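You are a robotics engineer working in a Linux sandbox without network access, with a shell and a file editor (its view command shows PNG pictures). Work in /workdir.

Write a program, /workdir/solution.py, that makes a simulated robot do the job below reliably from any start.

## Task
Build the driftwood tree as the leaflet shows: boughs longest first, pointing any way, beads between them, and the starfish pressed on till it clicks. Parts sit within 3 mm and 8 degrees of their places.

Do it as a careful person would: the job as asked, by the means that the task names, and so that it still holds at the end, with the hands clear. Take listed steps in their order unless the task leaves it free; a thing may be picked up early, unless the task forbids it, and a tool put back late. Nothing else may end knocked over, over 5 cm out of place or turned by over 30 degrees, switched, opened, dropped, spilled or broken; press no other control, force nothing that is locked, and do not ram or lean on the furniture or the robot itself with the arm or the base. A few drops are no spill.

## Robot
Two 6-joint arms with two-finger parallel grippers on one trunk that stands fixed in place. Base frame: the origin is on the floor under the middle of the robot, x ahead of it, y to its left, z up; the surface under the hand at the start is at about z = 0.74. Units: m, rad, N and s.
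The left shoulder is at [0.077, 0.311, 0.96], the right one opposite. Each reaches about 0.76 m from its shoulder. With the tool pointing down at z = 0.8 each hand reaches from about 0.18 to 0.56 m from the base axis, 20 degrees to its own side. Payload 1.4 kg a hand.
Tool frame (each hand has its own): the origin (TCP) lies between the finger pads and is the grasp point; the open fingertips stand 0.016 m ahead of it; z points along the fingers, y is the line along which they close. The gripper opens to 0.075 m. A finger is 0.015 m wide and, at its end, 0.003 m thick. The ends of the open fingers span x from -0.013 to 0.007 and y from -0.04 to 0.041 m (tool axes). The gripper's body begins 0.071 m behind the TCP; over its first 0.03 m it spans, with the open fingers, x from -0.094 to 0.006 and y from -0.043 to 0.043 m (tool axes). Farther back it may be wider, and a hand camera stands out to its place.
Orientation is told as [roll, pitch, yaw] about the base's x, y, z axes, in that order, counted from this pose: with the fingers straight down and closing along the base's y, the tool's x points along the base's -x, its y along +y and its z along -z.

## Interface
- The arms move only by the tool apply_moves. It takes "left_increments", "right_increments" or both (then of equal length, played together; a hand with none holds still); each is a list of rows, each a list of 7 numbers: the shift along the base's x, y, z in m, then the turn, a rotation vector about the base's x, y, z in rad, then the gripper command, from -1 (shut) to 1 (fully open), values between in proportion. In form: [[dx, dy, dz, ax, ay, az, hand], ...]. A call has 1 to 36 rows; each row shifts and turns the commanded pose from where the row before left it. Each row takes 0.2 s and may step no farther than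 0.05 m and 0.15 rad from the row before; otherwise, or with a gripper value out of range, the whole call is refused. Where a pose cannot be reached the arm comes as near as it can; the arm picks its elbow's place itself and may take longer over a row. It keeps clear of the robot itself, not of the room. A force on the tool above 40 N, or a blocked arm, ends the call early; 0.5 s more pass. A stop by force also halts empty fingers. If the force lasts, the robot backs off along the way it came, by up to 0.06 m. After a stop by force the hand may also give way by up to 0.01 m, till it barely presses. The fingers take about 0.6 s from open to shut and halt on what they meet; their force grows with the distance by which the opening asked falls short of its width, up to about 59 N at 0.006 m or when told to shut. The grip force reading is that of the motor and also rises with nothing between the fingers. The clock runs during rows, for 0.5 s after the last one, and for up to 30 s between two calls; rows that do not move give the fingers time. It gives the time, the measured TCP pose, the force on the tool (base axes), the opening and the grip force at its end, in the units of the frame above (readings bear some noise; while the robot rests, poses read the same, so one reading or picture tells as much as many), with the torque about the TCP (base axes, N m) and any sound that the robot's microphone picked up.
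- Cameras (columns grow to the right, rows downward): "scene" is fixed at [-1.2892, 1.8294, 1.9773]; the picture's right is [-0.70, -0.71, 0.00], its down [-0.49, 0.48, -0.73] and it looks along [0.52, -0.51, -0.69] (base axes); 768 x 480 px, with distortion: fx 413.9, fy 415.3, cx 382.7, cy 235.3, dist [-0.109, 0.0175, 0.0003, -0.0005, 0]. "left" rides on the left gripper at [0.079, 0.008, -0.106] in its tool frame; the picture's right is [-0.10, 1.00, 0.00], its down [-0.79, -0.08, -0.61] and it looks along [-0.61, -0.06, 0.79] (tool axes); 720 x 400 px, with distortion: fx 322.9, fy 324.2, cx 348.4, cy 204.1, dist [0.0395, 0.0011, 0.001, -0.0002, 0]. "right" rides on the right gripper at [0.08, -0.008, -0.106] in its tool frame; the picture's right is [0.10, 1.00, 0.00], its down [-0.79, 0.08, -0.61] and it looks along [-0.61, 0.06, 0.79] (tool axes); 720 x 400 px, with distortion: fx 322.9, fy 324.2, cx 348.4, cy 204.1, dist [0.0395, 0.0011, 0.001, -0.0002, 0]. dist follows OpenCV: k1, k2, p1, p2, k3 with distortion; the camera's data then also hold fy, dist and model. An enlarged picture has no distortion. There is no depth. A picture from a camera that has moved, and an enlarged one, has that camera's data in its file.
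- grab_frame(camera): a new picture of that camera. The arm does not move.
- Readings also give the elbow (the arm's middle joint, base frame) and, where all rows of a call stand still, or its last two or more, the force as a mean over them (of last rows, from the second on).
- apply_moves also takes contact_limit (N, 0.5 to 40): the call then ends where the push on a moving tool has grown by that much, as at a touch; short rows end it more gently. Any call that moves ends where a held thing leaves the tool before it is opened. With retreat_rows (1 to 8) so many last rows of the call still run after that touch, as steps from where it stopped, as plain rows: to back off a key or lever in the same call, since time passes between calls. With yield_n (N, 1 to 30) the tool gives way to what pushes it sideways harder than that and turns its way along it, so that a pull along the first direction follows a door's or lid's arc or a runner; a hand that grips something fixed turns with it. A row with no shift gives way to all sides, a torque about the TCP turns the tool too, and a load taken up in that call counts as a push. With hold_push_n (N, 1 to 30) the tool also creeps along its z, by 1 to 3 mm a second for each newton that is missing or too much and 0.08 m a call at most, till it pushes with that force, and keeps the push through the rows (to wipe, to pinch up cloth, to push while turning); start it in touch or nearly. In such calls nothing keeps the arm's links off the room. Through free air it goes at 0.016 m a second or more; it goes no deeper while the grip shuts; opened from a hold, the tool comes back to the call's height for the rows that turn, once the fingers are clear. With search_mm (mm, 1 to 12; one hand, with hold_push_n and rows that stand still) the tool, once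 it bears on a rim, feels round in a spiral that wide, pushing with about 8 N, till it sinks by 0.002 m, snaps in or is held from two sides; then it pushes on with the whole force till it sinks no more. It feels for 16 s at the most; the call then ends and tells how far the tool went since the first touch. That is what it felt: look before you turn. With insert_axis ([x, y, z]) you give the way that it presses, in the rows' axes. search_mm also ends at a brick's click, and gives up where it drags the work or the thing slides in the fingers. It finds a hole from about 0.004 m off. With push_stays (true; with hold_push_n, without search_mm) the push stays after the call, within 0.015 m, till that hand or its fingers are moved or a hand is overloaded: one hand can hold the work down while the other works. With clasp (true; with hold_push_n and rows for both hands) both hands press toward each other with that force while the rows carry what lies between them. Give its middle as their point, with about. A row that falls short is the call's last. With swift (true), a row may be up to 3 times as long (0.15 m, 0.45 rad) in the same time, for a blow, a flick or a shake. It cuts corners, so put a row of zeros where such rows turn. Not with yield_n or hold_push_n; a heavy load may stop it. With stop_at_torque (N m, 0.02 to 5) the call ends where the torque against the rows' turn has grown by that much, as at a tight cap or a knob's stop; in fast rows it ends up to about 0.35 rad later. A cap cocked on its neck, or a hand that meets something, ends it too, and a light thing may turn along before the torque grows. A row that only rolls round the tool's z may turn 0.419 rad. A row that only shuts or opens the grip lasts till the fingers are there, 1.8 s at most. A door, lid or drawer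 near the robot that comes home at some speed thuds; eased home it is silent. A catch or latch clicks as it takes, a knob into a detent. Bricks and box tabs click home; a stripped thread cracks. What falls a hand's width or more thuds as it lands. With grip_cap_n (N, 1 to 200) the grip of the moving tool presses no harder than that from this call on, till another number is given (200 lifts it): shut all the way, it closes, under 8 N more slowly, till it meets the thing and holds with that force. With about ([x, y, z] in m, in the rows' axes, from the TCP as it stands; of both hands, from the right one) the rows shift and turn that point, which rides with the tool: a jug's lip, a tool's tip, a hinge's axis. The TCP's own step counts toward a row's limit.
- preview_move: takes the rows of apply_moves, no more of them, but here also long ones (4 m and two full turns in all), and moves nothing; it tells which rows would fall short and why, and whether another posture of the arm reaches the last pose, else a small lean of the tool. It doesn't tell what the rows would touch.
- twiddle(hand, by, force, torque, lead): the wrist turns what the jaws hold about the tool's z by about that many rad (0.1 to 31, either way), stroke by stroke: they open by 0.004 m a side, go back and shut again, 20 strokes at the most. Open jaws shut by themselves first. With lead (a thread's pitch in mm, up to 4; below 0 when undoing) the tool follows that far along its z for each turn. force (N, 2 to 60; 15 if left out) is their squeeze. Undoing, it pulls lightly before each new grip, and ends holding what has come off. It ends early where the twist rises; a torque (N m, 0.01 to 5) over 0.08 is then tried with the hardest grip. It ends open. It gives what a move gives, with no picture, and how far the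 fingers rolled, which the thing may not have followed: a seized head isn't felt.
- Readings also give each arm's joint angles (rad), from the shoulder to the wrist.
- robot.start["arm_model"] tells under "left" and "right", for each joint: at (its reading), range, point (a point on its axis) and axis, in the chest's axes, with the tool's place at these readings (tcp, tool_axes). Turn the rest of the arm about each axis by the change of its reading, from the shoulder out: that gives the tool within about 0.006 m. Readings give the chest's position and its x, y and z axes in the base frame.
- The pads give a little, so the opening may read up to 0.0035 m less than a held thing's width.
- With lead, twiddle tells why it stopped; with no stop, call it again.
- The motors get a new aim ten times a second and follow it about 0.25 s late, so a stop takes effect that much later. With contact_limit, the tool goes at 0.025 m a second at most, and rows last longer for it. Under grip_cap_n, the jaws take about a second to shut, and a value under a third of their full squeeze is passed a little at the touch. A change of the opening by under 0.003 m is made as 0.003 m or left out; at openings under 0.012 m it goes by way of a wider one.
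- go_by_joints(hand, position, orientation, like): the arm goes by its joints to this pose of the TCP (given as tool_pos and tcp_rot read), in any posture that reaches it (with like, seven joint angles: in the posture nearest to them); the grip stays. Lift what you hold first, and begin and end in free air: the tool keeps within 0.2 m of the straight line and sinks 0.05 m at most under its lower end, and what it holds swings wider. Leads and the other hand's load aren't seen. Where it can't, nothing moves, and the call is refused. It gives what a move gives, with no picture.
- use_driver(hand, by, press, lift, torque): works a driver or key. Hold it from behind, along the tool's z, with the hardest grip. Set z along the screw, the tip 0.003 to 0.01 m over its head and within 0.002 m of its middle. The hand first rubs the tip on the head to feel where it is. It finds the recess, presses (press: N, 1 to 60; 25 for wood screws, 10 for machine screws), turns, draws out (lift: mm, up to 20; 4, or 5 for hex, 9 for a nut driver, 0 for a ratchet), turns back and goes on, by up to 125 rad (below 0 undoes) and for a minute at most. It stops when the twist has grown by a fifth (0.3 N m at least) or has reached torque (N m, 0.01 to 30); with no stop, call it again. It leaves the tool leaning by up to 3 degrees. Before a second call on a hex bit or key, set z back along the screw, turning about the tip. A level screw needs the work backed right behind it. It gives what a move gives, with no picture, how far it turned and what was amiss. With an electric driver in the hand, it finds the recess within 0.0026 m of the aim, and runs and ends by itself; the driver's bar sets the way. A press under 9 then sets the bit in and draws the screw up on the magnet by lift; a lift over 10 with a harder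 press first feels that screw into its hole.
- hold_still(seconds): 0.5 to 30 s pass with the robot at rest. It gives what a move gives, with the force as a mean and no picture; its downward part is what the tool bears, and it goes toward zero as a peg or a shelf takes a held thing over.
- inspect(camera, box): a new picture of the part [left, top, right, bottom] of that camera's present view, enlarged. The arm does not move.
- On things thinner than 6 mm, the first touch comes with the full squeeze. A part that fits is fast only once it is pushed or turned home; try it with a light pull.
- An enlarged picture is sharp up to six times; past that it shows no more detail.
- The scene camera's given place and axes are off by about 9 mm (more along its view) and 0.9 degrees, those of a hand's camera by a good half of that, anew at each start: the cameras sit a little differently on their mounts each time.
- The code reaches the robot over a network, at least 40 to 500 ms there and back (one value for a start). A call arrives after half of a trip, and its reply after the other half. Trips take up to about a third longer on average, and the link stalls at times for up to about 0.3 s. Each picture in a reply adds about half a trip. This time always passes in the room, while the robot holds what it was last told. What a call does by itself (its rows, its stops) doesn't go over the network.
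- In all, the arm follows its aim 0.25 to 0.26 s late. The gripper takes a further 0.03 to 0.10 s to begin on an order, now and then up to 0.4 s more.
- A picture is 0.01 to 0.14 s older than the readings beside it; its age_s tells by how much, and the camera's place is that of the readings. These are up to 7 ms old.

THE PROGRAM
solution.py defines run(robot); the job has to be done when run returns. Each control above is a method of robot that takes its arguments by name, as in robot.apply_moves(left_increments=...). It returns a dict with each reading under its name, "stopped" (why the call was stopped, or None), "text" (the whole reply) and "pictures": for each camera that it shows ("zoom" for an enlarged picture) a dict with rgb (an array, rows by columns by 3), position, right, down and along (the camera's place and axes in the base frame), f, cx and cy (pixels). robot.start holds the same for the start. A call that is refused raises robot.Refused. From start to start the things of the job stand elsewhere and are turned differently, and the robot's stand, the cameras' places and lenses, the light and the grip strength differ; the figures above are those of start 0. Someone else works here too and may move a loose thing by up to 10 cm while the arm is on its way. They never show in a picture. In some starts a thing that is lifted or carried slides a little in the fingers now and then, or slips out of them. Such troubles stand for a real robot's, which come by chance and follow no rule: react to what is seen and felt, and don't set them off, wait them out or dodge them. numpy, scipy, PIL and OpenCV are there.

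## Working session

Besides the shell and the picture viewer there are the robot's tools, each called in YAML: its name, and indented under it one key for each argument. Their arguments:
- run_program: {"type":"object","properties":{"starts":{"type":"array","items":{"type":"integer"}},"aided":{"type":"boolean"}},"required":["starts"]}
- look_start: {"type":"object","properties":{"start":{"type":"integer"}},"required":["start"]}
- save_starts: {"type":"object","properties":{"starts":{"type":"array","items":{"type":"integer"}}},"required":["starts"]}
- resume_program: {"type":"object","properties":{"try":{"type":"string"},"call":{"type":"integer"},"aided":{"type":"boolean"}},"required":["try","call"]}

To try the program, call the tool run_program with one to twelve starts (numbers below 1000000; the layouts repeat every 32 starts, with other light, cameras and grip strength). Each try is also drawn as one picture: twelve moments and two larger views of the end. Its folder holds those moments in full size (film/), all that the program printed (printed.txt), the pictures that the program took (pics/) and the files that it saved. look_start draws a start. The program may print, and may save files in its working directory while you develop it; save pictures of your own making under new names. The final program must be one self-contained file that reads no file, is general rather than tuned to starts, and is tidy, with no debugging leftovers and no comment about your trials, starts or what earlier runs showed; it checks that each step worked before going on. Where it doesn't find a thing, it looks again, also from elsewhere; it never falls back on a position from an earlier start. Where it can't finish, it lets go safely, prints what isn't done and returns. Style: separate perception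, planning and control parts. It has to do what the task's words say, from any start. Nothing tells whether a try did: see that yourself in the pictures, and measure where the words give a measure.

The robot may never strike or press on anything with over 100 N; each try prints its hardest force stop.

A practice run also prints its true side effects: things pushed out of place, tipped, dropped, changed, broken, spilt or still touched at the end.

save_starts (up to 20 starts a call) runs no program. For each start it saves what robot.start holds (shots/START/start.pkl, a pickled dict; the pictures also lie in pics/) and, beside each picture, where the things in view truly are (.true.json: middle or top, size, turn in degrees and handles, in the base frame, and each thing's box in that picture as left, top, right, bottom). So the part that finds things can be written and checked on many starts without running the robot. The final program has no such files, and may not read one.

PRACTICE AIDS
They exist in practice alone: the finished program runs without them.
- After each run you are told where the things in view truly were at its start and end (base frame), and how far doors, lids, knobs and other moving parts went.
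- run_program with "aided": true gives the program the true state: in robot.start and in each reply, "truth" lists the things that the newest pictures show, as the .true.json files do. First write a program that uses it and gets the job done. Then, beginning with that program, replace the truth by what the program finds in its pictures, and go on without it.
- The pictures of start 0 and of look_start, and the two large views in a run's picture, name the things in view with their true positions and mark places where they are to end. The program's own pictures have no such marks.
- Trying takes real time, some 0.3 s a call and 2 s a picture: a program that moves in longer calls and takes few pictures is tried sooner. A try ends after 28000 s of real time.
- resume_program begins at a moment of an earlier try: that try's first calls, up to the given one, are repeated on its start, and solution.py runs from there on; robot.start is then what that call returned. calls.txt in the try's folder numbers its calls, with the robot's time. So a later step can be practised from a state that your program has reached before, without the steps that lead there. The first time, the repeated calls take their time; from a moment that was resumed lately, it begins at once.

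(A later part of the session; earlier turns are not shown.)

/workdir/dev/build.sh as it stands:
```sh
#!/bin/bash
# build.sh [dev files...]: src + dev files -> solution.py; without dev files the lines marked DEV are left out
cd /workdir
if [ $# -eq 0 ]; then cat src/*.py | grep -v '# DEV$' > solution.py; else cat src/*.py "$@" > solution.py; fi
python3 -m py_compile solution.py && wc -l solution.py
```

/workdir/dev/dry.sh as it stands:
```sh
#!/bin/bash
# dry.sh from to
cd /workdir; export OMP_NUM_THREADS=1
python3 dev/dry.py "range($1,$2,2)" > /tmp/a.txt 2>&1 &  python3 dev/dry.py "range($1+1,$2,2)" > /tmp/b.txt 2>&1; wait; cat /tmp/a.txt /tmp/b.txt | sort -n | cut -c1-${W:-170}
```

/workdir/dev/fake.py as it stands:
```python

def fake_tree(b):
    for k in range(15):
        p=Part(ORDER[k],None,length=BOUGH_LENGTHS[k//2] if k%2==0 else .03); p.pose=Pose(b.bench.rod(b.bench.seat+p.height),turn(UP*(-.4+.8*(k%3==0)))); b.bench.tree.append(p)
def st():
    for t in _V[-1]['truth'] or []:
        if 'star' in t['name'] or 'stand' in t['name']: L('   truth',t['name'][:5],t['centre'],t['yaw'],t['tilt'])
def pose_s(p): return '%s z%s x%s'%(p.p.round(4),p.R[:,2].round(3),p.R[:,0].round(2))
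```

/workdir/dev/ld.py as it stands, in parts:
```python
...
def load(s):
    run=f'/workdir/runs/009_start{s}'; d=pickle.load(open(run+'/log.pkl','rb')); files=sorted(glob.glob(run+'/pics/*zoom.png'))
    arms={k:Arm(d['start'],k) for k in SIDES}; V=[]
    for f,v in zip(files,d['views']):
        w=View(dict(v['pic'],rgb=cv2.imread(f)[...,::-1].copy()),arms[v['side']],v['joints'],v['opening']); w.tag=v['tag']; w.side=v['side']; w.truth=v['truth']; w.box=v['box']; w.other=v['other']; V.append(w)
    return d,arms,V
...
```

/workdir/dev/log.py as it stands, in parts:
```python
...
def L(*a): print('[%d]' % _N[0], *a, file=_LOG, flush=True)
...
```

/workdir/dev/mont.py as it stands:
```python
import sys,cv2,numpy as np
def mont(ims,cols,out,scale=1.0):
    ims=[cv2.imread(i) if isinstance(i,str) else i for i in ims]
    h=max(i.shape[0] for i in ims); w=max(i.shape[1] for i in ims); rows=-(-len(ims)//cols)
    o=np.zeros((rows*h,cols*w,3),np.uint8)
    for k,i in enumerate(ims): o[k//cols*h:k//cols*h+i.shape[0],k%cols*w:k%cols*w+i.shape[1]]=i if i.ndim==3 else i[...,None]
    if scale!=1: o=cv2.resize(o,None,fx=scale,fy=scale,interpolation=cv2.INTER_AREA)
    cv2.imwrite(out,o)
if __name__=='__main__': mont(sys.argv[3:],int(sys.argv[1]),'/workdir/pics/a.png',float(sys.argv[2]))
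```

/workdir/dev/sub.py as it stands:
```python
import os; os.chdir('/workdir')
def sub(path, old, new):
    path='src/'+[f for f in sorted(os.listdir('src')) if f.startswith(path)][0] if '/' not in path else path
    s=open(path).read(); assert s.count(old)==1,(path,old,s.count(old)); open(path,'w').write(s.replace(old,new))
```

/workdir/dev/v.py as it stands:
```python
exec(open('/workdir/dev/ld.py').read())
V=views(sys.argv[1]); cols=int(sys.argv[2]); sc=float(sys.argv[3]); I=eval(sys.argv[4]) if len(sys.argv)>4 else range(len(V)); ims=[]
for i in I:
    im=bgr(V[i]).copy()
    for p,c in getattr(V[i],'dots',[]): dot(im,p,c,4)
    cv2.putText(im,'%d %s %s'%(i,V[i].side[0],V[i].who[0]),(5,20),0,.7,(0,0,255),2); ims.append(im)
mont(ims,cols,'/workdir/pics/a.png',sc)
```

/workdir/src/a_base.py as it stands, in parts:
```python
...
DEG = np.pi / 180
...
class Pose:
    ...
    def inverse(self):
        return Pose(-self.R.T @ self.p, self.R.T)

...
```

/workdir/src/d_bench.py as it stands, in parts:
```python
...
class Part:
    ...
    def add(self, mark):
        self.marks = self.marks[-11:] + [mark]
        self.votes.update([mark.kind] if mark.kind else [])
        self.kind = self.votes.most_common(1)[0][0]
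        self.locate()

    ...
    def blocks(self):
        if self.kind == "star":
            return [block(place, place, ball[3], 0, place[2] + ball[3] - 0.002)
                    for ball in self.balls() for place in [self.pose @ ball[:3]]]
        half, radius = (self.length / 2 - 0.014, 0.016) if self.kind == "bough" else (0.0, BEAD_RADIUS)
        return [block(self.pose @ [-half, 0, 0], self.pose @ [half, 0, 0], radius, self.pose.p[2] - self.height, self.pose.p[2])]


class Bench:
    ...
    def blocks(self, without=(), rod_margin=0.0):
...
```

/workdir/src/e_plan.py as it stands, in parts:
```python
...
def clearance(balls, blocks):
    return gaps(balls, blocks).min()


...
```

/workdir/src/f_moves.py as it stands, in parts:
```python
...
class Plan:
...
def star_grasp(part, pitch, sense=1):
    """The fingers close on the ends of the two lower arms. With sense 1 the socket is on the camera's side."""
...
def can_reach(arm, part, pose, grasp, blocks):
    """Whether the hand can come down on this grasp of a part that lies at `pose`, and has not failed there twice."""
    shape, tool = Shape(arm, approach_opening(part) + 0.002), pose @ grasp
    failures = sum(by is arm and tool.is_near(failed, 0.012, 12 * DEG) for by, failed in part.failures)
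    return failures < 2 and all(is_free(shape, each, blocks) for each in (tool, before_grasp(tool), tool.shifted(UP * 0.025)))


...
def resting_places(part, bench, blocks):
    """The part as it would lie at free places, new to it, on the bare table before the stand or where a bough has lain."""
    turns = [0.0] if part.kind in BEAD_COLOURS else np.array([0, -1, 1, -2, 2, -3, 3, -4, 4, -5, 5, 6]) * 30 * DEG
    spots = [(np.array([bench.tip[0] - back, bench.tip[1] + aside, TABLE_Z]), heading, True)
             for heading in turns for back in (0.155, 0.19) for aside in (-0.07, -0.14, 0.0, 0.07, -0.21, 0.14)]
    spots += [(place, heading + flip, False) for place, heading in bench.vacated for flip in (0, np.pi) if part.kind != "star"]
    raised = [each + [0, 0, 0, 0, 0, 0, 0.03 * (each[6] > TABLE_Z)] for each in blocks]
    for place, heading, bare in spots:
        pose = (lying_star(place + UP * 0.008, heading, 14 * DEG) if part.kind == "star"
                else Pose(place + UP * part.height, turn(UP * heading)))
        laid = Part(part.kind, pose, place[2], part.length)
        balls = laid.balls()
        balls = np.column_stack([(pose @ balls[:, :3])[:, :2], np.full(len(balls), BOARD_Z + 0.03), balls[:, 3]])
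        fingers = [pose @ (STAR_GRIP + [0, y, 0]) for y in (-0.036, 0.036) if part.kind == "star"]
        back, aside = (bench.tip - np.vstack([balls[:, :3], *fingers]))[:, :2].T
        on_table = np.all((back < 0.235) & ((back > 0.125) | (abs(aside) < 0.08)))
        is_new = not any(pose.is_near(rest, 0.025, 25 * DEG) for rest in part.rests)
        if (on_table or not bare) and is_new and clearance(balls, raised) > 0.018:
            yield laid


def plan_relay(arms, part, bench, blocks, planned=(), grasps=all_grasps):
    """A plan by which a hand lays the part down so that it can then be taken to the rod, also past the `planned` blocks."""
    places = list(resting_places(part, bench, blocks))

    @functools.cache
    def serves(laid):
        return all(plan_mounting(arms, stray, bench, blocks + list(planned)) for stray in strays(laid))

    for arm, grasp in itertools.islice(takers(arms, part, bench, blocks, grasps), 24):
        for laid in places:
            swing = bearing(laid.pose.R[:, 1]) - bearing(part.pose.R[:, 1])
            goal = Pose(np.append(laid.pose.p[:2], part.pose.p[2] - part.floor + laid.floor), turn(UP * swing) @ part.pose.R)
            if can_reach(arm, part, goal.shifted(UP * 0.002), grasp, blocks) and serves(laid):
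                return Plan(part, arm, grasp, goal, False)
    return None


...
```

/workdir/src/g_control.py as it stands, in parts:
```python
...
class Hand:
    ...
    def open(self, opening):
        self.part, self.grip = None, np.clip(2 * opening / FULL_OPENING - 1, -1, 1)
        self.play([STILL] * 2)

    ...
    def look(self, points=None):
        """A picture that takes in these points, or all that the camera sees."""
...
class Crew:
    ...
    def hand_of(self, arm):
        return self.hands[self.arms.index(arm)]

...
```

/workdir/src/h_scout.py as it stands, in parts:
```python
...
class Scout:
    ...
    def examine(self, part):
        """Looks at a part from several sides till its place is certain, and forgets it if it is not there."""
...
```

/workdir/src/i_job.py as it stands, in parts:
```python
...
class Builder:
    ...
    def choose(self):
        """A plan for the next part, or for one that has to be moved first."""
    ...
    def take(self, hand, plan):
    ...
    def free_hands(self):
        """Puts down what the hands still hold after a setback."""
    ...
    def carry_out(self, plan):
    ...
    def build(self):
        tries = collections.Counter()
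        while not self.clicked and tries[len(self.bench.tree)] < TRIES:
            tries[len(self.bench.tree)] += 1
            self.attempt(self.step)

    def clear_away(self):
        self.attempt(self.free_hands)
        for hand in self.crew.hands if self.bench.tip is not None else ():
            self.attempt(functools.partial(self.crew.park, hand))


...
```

```bash
cd /workdir; cat dev/ld.py; python3 - <<'E'
import pickle,glob,numpy as np
class D:
    def __init__(s,*a,**k): pass
class U(pickle.Unpickler):
    def find_class(s,m,n):
        return D if m in('sol','solution') else super().find_class(m,n)
seen=set()
for r in sorted(glob.glob('runs/04[3589]_*/log.pkl')):
    s=int(r.split('start')[1].split('/')[0])
    if s%32 in seen: continue
    V=U(open(r,'rb')).load()['views']; T={}
    for v in V:
        for t in v.get('truth') or []:
            if 'board' in t['name'] or 'stand' in t['name']: T[t['name']]=t
    if len(T)>=2:
        seen.add(s%32); print(s,[(n[:6],t['centre'],t['size'],t['yaw']) for n,t in T.items()])
E
```

```text
import pickle,glob,sys,os
sys.path.insert(0,'/workdir/dev')
for _f in sorted(glob.glob('/workdir/src/*.py')): exec(compile(open(_f).read(),_f,'exec'))
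from mont import mont
np.set_printoptions(linewidth=200,suppress=True,precision=4)
STARTS=[0,2,3,4,5,6,9,11,14,16,17,19]
def load(s):
    run=f'/workdir/runs/009_start{s}'; d=pickle.load(open(run+'/log.pkl','rb')); files=sorted(glob.glob(run+'/pics/*zoom.png'))
    arms={k:Arm(d['start'],k) for k in SIDES}; V=[]
    for f,v in zip(files,d['views']):
        w=View(dict(v['pic'],rgb=cv2.imread(f)[...,::-1].copy()),arms[v['side']],v['joints'],v['opening']); w.tag=v['tag']; w.side=v['side']; w.truth=v['truth']; w.box=v['box']; w.other=v['other']; V.append(w)
    return d,arms,V
def bgr(v): return np.ascontiguousarray(v.rgb[...,::-1])
def loadgt(s):
    d,arms,V=load(s); G=pickle.load(open('/workdir/dev/gtcal.pkl','rb'))
    for k in SIDES: arms[k].errors=np.r_[G[s,k],np.zeros(len(arms[k].errors)-12)]
    for v in V: v.update()
    return d,arms,V
def runload(run,final=True):
    run=run if '/' in run else '/workdir/runs/'+run
    d=pickle.load(open(run+'/log.pkl','rb')); files=sorted(glob.glob(run+'/pics/*zoom.png'),key=lambda f:int(os.path.basename(f).split('_')[0]))[-len(d['views']):]
    arms={k:Arm(d['start'],k) for k in SIDES}; V=[]
    for v in d['views']:
        if final and len(v['errors'])==len(Arm.ERROR_SPREAD): arms[v['side']].errors=v['errors'].copy()
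    for i,(f,v) in enumerate(zip(files,d['views'])):
        w=View(dict(v['pic'],rgb=cv2.imread(f)[...,::-1].copy()),arms[v['side']],v['joints'],v['opening']); w.n=i
        for k in('who','side','truth','call','points'): setattr(w,k,v[k])
        V.append(w)
    return d,arms,V
def dot(im,p,c=(0,0,255),r=3,t=None):
    q=tuple(int(round(x)) for x in np.clip(p,-1e4,1e4)); cv2.circle(im,q,r,c,1)
    if t: cv2.putText(im,str(t),(q[0]+6,q[1]-4),0,.45,c,1)

import types
_m = types.ModuleType('sol'); sys.modules['sol'] = _m
for _k, _v in list(globals().items()):
    if isinstance(_v, type): setattr(_m, _k, _v)
def views(run):
    """views of a run, with the errors as they were at the end"""
    run=run if '/' in run else '/workdir/runs/'+run
    d=pickle.load(open(run+'/log.pkl','rb')); files=sorted(glob.glob(run+'/pics/*zoom.png'),key=lambda f:int(os.path.basename(f).split('_')[0]))[-len(d['views']):]; V=[]
    for i,(f,v) in enumerate(zip(files,d['views'])):
        w=View(dict(v['pic'],rgb=cv2.imread(f)[...,::-1].copy()),v['arm'],v['joints'],v['opening']); w.n=i
        for k in v:
            if k not in ('pic','arm','joints','opening'): setattr(w,k,v[k])
        V.append(w)
    return V
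def state(path):
    u = pickle.Unpickler(open(path if path[0]=='/' else '/workdir/runs/'+path, 'rb')); u.persistent_load = lambda k: None
    return u.load()
```

```bash
cd /workdir; grep " pic " runs/050_start110/log.txt | sed -n 8,16p | cut -c1-80; python3 dev/v.py 050_start110 3 0.6 "[8,9,10]"
```

```text
[94]  pic 7 l look_at/look_down_on/_place_star
[98]  pic 8 l look_at/look_down_on/take
[100]  pic 9 l take/weak_take/carry_out
[105]  pic 10 l look_at/look_down_on/_place_star
[107]  pic 11 l look_at/look_down_on/_place_star
[109]  pic 12 l look_at/look_down_on/_place_star
[113]  pic 13 l look_at/look_down_on/take
[115]  pic 14 l take/weak_take/carry_out
[123]  pic 15 l gauge_lean/line_up/thread
```

View /workdir/pics/a.png

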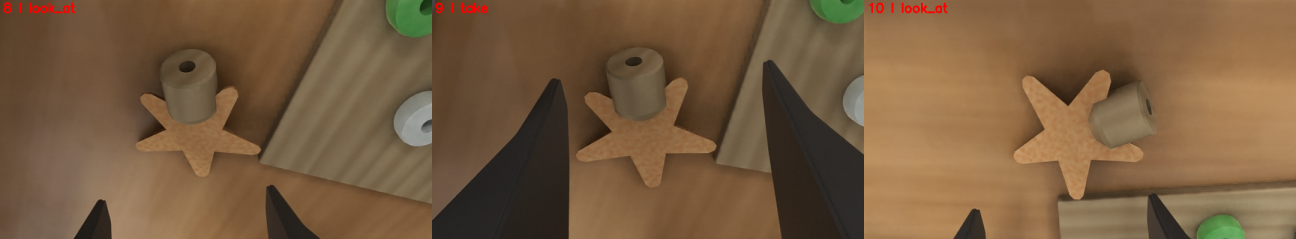

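```bash
cd /workdir; python3 - <<'E'
exec(open('/workdir/dev/sub.py').read())
sub('f_','''    """The part as it would lie at free places, new to it, on the bare table before the stand or where a bough has lain."""
''','''    """The part as it would lie at free places, new to it, on the bare table before the stand or where a bough has lain.
    Those that may be close to the edge of a board come last."""
''')
sub('f_',"""    for place, heading, bare in spots:
""","""    roomy, tight = [], []
    for place, heading, bare in spots:
""")
sub('f_',"""        on_table = np.all((back < 0.235) & ((back > 0.125) | (abs(aside) < 0.08)))
""","""        room = np.maximum(back - 0.125, 0.08 - abs(aside)).min() if bare else np.inf
        on_table = room > 0 and (back.max() < 0.235 or not bare)
""")
sub('f_',"""        if (on_table or not bare) and is_new and clearance(balls, raised) > 0.018:
            yield laid
""","""        if on_table and is_new and clearance(balls, raised) > 0.018:
            (roomy if room > 0.018 else tight).append(laid)
    return roomy + tight
""")
sub('f_',"    places = list(resting_places(part, bench, blocks))\n","    places = resting_places(part, bench, blocks)\n")
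E
cat > dev/e24.py <<'E'

def dev_run(robot):
    b=load(robot,'/workdir/runs/049_start76/state_66.pkl'); fake_tree(b); bench=b.bench; b.surveyed=True; bench.tip_certain=True
    slants=[32,46]; take=b.take
    def slant_take(hand,plan):
        if not (plan.on_rod and slants): return take(hand,plan)
        s=slants.pop(0); L('== slant',s); take(hand,replace(plan,grasp=star_grasp(plan.part,s*DEG)))
        hand.grasp=plan.grasp; hand.held=plan.grasp.inverse(); plan.part.failures.clear()
    b.take=slant_take
    b.build(); b.clear_away(); print(b.clicked)
E
dev/build.sh dev/fake.py dev/e24.py dev/log.py
```

```text
2301 solution.py
```

resume_program:
  try: "049_start76"
  call: 66
  aided: true

```text
start 76: the program ran to its end; ended at 384 s after 89 calls; force stops 0; side effects: none; picture: runs/051_start76/film.png
truly, at the start (base frame, m): driftwood bough middle [0.51, -0.239, 0.755], turned 0.0 degrees; teal glass bead middle [0.483, 0.266, 0.754], turned -100.0 degrees; driftwood bough middle [0.518, 0.436, 0.755], turned -12.0 degrees; teal glass bead middle [0.45, -0.184, 0.754], turned -148.0 degrees; driftwood bough middle [0.525, 0.317, 0.755], turned -9.0 degrees; teal glass bead middle [0.419, 0.394, 0.754], turned -100.0 degrees; driftwood bough middle [0.55, -0.126, 0.755], turned 0.0 degrees; green glass bead middle [0.436, -0.13, 0.754], turned 48.0 degrees; driftwood bough middle [0.557, -0.183, 0.755], turned -4.0 degrees; green glass bead middle [0.405, 0.338, 0.754], turned -100.0 degrees; driftwood bough middle [0.562, 0.37, 0.755], turned -9.0 degrees; white glass bead middle [0.473, 0.385, 0.754], turned -100.0 degrees; driftwood bough middle [0.579, -0.069, 0.755], turned 0.0 degrees; white glass bead middle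 [0.409, 0.262, 0.754], turned -67.0 degrees; driftwood bough middle [0.559, 0.252, 0.755], turned -12.0 degrees; starfish topper middle [0.408, -0.064, 0.756], turned -3.0 degrees
truly, at the end (base frame, m): driftwood bough middle [0.51, -0.239, 0.755], turned 0.0 degrees; teal glass bead middle [0.483, 0.266, 0.754], turned -100.0 degrees; driftwood bough middle [0.518, 0.436, 0.755], turned -12.0 degrees; teal glass bead middle [0.45, -0.184, 0.754], turned -148.0 degrees; driftwood bough middle [0.525, 0.317, 0.755], turned -9.0 degrees; teal glass bead middle [0.419, 0.394, 0.754], turned -100.0 degrees; driftwood bough middle [0.55, -0.126, 0.755], turned 0.0 degrees; green glass bead middle [0.436, -0.13, 0.754], turned 48.0 degrees; driftwood bough middle [0.557, -0.183, 0.755], turned -4.0 degrees; green glass bead middle [0.405, 0.338, 0.754], turned -100.0 degrees; driftwood bough middle [0.562, 0.37, 0.755], turned -9.0 degrees; white glass bead middle [0.473, 0.385, 0.754], turned -100.0 degrees; driftwood bough middle [0.579, -0.069, 0.755], turned 0.0 degrees; white glass bead middle [0.426, 0.287, 0.754], turned -58.0 degrees; driftwood bough middle [0.559, 0.252, 0.755], turned -12.0 degrees; starfish topper middle [0.508, 0.095, 1.003], turned 141.0 degrees
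With 15 parts on the rod: the star does not lie as it seemed.
With 15 parts on the rod: the star does not lie as it seemed.
True
```

```bash
cd /workdir; cat > dev/e24.py <<'E'

def dev_run(robot):
    b=load(robot,'/workdir/runs/049_start76/state_66.pkl'); fake_tree(b); bench=b.bench; b.surveyed=True; bench.tip_certain=True
    b.carry_out(b.choose())
    for s in (32,22,-25,-32,40):
        star=next(p for p in bench.parts if p.kind=='star'); b.scout.examine(star); bl=bench.blocks([star])
        opts=[(arm,sense) for arm in b.crew.arms for sense in (1,-1) if all(can_reach(arm,star,star.pose,star_grasp(star,p*DEG,sense),bl) for p in (s/2,-s/2))]
        L('== slant',s,[(a.side,k) for a,k in opts])
        if not opts: continue
        arm,sense=opts[0]; hand=b.crew.hand_of(arm)
        try:
            b.take(hand,Plan(star,arm,star_grasp(star,s/2*DEG,sense),star.pose,False)); hand.grasp=star_grasp(star,-s/2*DEG,sense)
            b.free_hands(); hand.look(); st()
        except Setback as e: L('SETBACK',e); b.free_hands()
    b.clear_away()
E
dev/build.sh dev/fake.py dev/e24.py dev/log.py
```

```text
2306 solution.py
```

resume_program:
  try: "049_start76"
  call: 66
  aided: true

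```text
start 76: the program ran to its end; ended at 371 s after 88 calls; force stops 0; side effects: none; picture: runs/052_start76/film.png
truly, at the start (base frame, m): driftwood bough middle [0.51, -0.239, 0.755], turned 0.0 degrees; teal glass bead middle [0.483, 0.266, 0.754], turned -100.0 degrees; driftwood bough middle [0.518, 0.436, 0.755], turned -12.0 degrees; teal glass bead middle [0.45, -0.184, 0.754], turned -148.0 degrees; driftwood bough middle [0.525, 0.317, 0.755], turned -9.0 degrees; teal glass bead middle [0.419, 0.394, 0.754], turned -100.0 degrees; driftwood bough middle [0.55, -0.126, 0.755], turned 0.0 degrees; green glass bead middle [0.436, -0.13, 0.754], turned 48.0 degrees; driftwood bough middle [0.557, -0.183, 0.755], turned -4.0 degrees; green glass bead middle [0.405, 0.338, 0.754], turned -100.0 degrees; driftwood bough middle [0.562, 0.37, 0.755], turned -9.0 degrees; white glass bead middle [0.473, 0.385, 0.754], turned -100.0 degrees; driftwood bough middle [0.579, -0.069, 0.755], turned 0.0 degrees; white glass bead middle [0.409, 0.262, 0.754], turned -67.0 degrees; driftwood bough middle [0.559, 0.252, 0.755], turned -12.0 degrees; starfish topper middle [0.408, -0.064, 0.756], turned -3.0 degrees
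truly, at the end (base frame, m): driftwood bough middle [0.51, -0.239, 0.755], turned 0.0 degrees; teal glass bead middle [0.483, 0.266, 0.754], turned -100.0 degrees; driftwood bough middle [0.518, 0.436, 0.755], turned -12.0 degrees; teal glass bead middle [0.45, -0.184, 0.754], turned -148.0 degrees; driftwood bough middle [0.525, 0.317, 0.755], turned -9.0 degrees; teal glass bead middle [0.419, 0.394, 0.754], turned -100.0 degrees; driftwood bough middle [0.55, -0.126, 0.755], turned 0.0 degrees; green glass bead middle [0.436, -0.13, 0.754], turned 48.0 degrees; driftwood bough middle [0.557, -0.183, 0.755], turned -4.0 degrees; green glass bead middle [0.405, 0.338, 0.754], turned -100.0 degrees; driftwood bough middle [0.562, 0.37, 0.755], turned -9.0 degrees; white glass bead middle [0.473, 0.385, 0.754], turned -100.0 degrees; driftwood bough middle [0.579, -0.069, 0.755], turned 0.0 degrees; white glass bead middle [0.426, 0.287, 0.754], turned -58.0 degrees; driftwood bough middle [0.559, 0.252, 0.755], turned -12.0 degrees; starfish topper middle [0.325, 0.025, 0.748], turned 91.0 degrees
```

```bash
cd /workdir; grep -v " pic \|_travel\|refit" runs/052_start76/log.txt | awk '/== slant/{f=1} f' | cut -c1-200 | head -70
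```

```text
[93] == slant 32 []
[99] == slant 22 [('left', 1)]
[100]  mv l 2 _send/open/take/dev_run d [0. 0. 0.] p [0.2683, 0.0317, 0.8393] F [0.7, 0.7, 0.6] w 0.0624 0.2
[105]  mv l 11 _send/arrive d [ 10.6  -0.1 -38.1] p [0.2959, 0.0181, 0.7856] F [-0.4, -0.5, 0.5] w 0.0624 0.1
[106]  mv l 3 _send/arrive d [0.6 1.5 0.1] p [0.2964, 0.0201, 0.7851] F [-0.4, -0.1, -0.9] w 0.0624 0.1
[107]  mv l 9 _send/arrive d [  0.1  -0.8 -22.4] p [0.2963, 0.019, 0.7649] F [-0.6, -0.3, 2.8] w 0.0624 0.1
[108]  mv l 4 _send/arrive d [ 0.2  0.3 -2.2] p [0.2961, 0.0187, 0.7649] F [-0.5, 0.6, 3.2] w 0.0624 0.0
[109]  mv l 4 _send/arrive d [ 0.4  0.6 -2.1] p [0.2965, 0.019, 0.7648] F [-0.1, 0.6, 3.3] w 0.0624 0.1
[110]  mv l 2 _send/close_on/take/dev_run d [0. 0. 0.] p [0.298, 0.0169, 0.7629] F [-0.9, -0.3, 3.1] w 0.0422 13.8
[111]  mv l 14 _send/take d [-0.   1.  60.1] p [0.2959, 0.0208, 0.8138] F [0.0, -0.5, -0.6] w 0.0422 13.4
[113]  mv l 12 _send/arrive d [ -1.1  -1.1 -48.9] p [0.2962, 0.0194, 0.7823] F [-0.3, 0.4, 1.0] w 0.0422 12.8
[114]  mv l 8 _send/lay_down d [  1.2   0.1 -19.8] p [0.2948, 0.0204, 0.7654] F [-0.6, 0.3, 2.4] w 0.0422 13.5
[115]  mv l 2 _send/open/lay_down/free_hands d [0. 0. 0.] p [0.2937, 0.0254, 0.768] F [-0.2, 1.0, 1.1] w 0.0621 0.1
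[116]  mv l 14 _send/lay_down d [-14.9   0.2  59.8] p [0.2843, 0.0215, 0.8146] F [0.2, 0.6, 0.0] w 0.0624 0.1
[117]    truth starf [0.315, 0.024, 0.748] 96.0 104
[117]    truth stone [0.508, 0.095, 0.862] -90.0 0
[123] == slant -25 [('left', 1)]
[124]  mv l 2 _send/open/take/dev_run d [0. 0. 0.] p [0.2673, 0.0338, 0.8396] F [-0.1, 0.7, -0.3] w 0.0624 0.0
[129]  mv l 11 _send/arrive d [ 12.8   2.3 -37.1] p [0.2931, 0.0232, 0.7878] F [-0.2, 0.7, -1.0] w 0.0624 0.1
[130]  mv l 4 _send/arrive d [ 1.7  0.2 -0. ] p [0.2947, 0.0234, 0.786] F [-0.1, -0.5, -1.5] w 0.0624 0.0
[131]  mv l 9 _send/arrive d [  0.1  -0.4 -21.8] p [0.2947, 0.0234, 0.7666] F [0.2, 0.8, 1.1] w 0.0624 0.1
[132]  mv l 4 _send/arrive d [ 0.1 -0.4 -2.4] p [0.2951, 0.0234, 0.7666] F [-0.9, 0.9, 1.3] w 0.0624 0.1
[133]  mv l 4 _send/arrive d [-0.2 -0.4 -2.4] p [0.2947, 0.0231, 0.7667] F [-0.6, 0.9, 2.7] w 0.0624 0.1
[134]  mv l 2 _send/close_on/take/dev_run d [0. 0. 0.] p [0.2948, 0.0221, 0.765] F [-0.8, 0.7, 1.8] w 0.0426 13.8
[135]  mv l 14 _send/take d [-0.1  1.  60. ] p [0.2941, 0.0246, 0.8152] F [-1.2, 1.3, -0.2] w 0.0426 14.0
[137]  mv l 12 _send/arrive d [ -1.   -0.3 -48. ] p [0.2957, 0.0225, 0.7807] F [0.2, -0.6, -0.2] w 0.0426 14.2
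[138]  mv l 9 _send/lay_down d [ -1.3   0.1 -20.2] p [0.2942, 0.023, 0.7643] F [-0.2, 0.9, 1.3] w 0.0426 13.7
[139]  mv l 2 _send/open/lay_down/free_hands d [0. 0. 0.] p [0.2942, 0.0258, 0.7646] F [-0.2, 1.9, 3.5] w 0.0624 0.1
[140]  mv l 14 _send/lay_down d [-14.8  -0.2  60.1] p [0.2805, 0.0252, 0.8164] F [1.1, 0.1, -0.5] w 0.0624 0.1
[141]    truth starf [0.325, 0.025, 0.748] 91.0 104
[147] == slant -32 []
[153] == slant 40 []
[154] cpu 17.68412834
```

```bash
cd /workdir
timeout 570 dev/dry.sh 0 20 2>&1 | tail -20
```

```text
    ~~~~~~~~~~~~~~~~~~~~~~~~~~~~~~~~~~~~~~~~~~~~~~~^^^^^^^^^^^^^^^^^
    ~~~~~~~~~~~~~~~~~~~~~~~~~~~~~~~~~~~~~~~~~~~~~~~^^^^^^^^^^^^^^^^^
  File "/workdir/dev/dry.py", line 90, in attempt
  File "/workdir/dev/dry.py", line 90, in attempt
  File "/workdir/dev/dry.py", line 92, in dry
  File "/workdir/dev/dry.py", line 92, in dry
  File "/workdir/dev/dry.py", line 97, in <module>
  File "/workdir/dev/dry.py", line 97, in <module>
  File "/workdir/src/i_job.py", line 128, in thread
  File "/workdir/src/i_job.py", line 128, in thread
  File "/workdir/src/i_job.py", line 206, in carry_out
  File "/workdir/src/i_job.py", line 206, in carry_out
  File "/workdir/src/i_job.py", line 224, in step
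  File "/workdir/src/i_job.py", line 224, in step
  File "/workdir/src/i_job.py", line 237, in build
  File "/workdir/src/i_job.py", line 237, in build
AttributeError: 'Hand' object has no attribute 'grasp'
AttributeError: 'Hand' object has no attribute 'grasp'
Traceback (most recent call last):
Traceback (most recent call last):
```

```bash
cd /workdir; grep -n "held" dev/dry.py | cut -c1-220
```

```text
13:    s.robot,s.side=robot,side; s.arm=Arm(robot.start,side); s.other=None; s.part=s.held=None; s.opening=.075; s._p=rest_pose(side); s.hindrance=None; s.trail=collections.deque(maxlen=5); s.reply={"stopped":None}
19:def _close(s,part,f): s.part,s.held,s.opening=part,s.pose.inverse()@part.pose,.038 if part.kind=='star' else .022
49:    N['lean']+=1; g=hand.pose@hand.held
51:    else: hand.held=Pose.placing(UP*SOCKET_MOUTH,hand.mouth,hand.held.R@turn(np.array([rnd.choice([-5,5]),rnd.choice([-3,3]),0])*DEG))
```

```bash
cd /workdir; sed -i '19s/$/; s.grasp=s.held.inverse()/' dev/dry.py; timeout 570 dev/dry.sh 0 20 2>&1 | tail -20
```

```text
0 OK 34 48s (relay star@15) lean0
1 OK 34 51s (relay star@15) lean0
2 OK 34 48s (relay star@15) lean0
3 OK 34 54s (relay star@15) lean0
4 OK 34 46s lean0
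5 OK 36 43s lean0
6 OK 34 30s lean0
7 OK 34 28s lean2
8 OK 34 23s lean0
9 OK 34 23s lean0
10 OK 34 24s (relay bough@8) lean0
11 OK 34 27s (relay star@15 ROT) !15 ave no good grip on the star (relay star@15) lean0
12 OK 34 21s (relay star@15) lean0
13 OK 34 24s lean0
14 OK 34 26s (relay star@15) lean0
15 OK 34 22s lean0
16 OK 34 25s (relay bough@8) (relay bough@14) noview:look_down:take lean0
17 OK 34 21s lean0
18 OK 34 20s lean0
19 OK 34 22s (relay star@0) (relay star@15) lean0
```

```bash
cd /workdir; dev/build.sh dev/fake.py dev/log.py
```

```text
2291 solution.py
```

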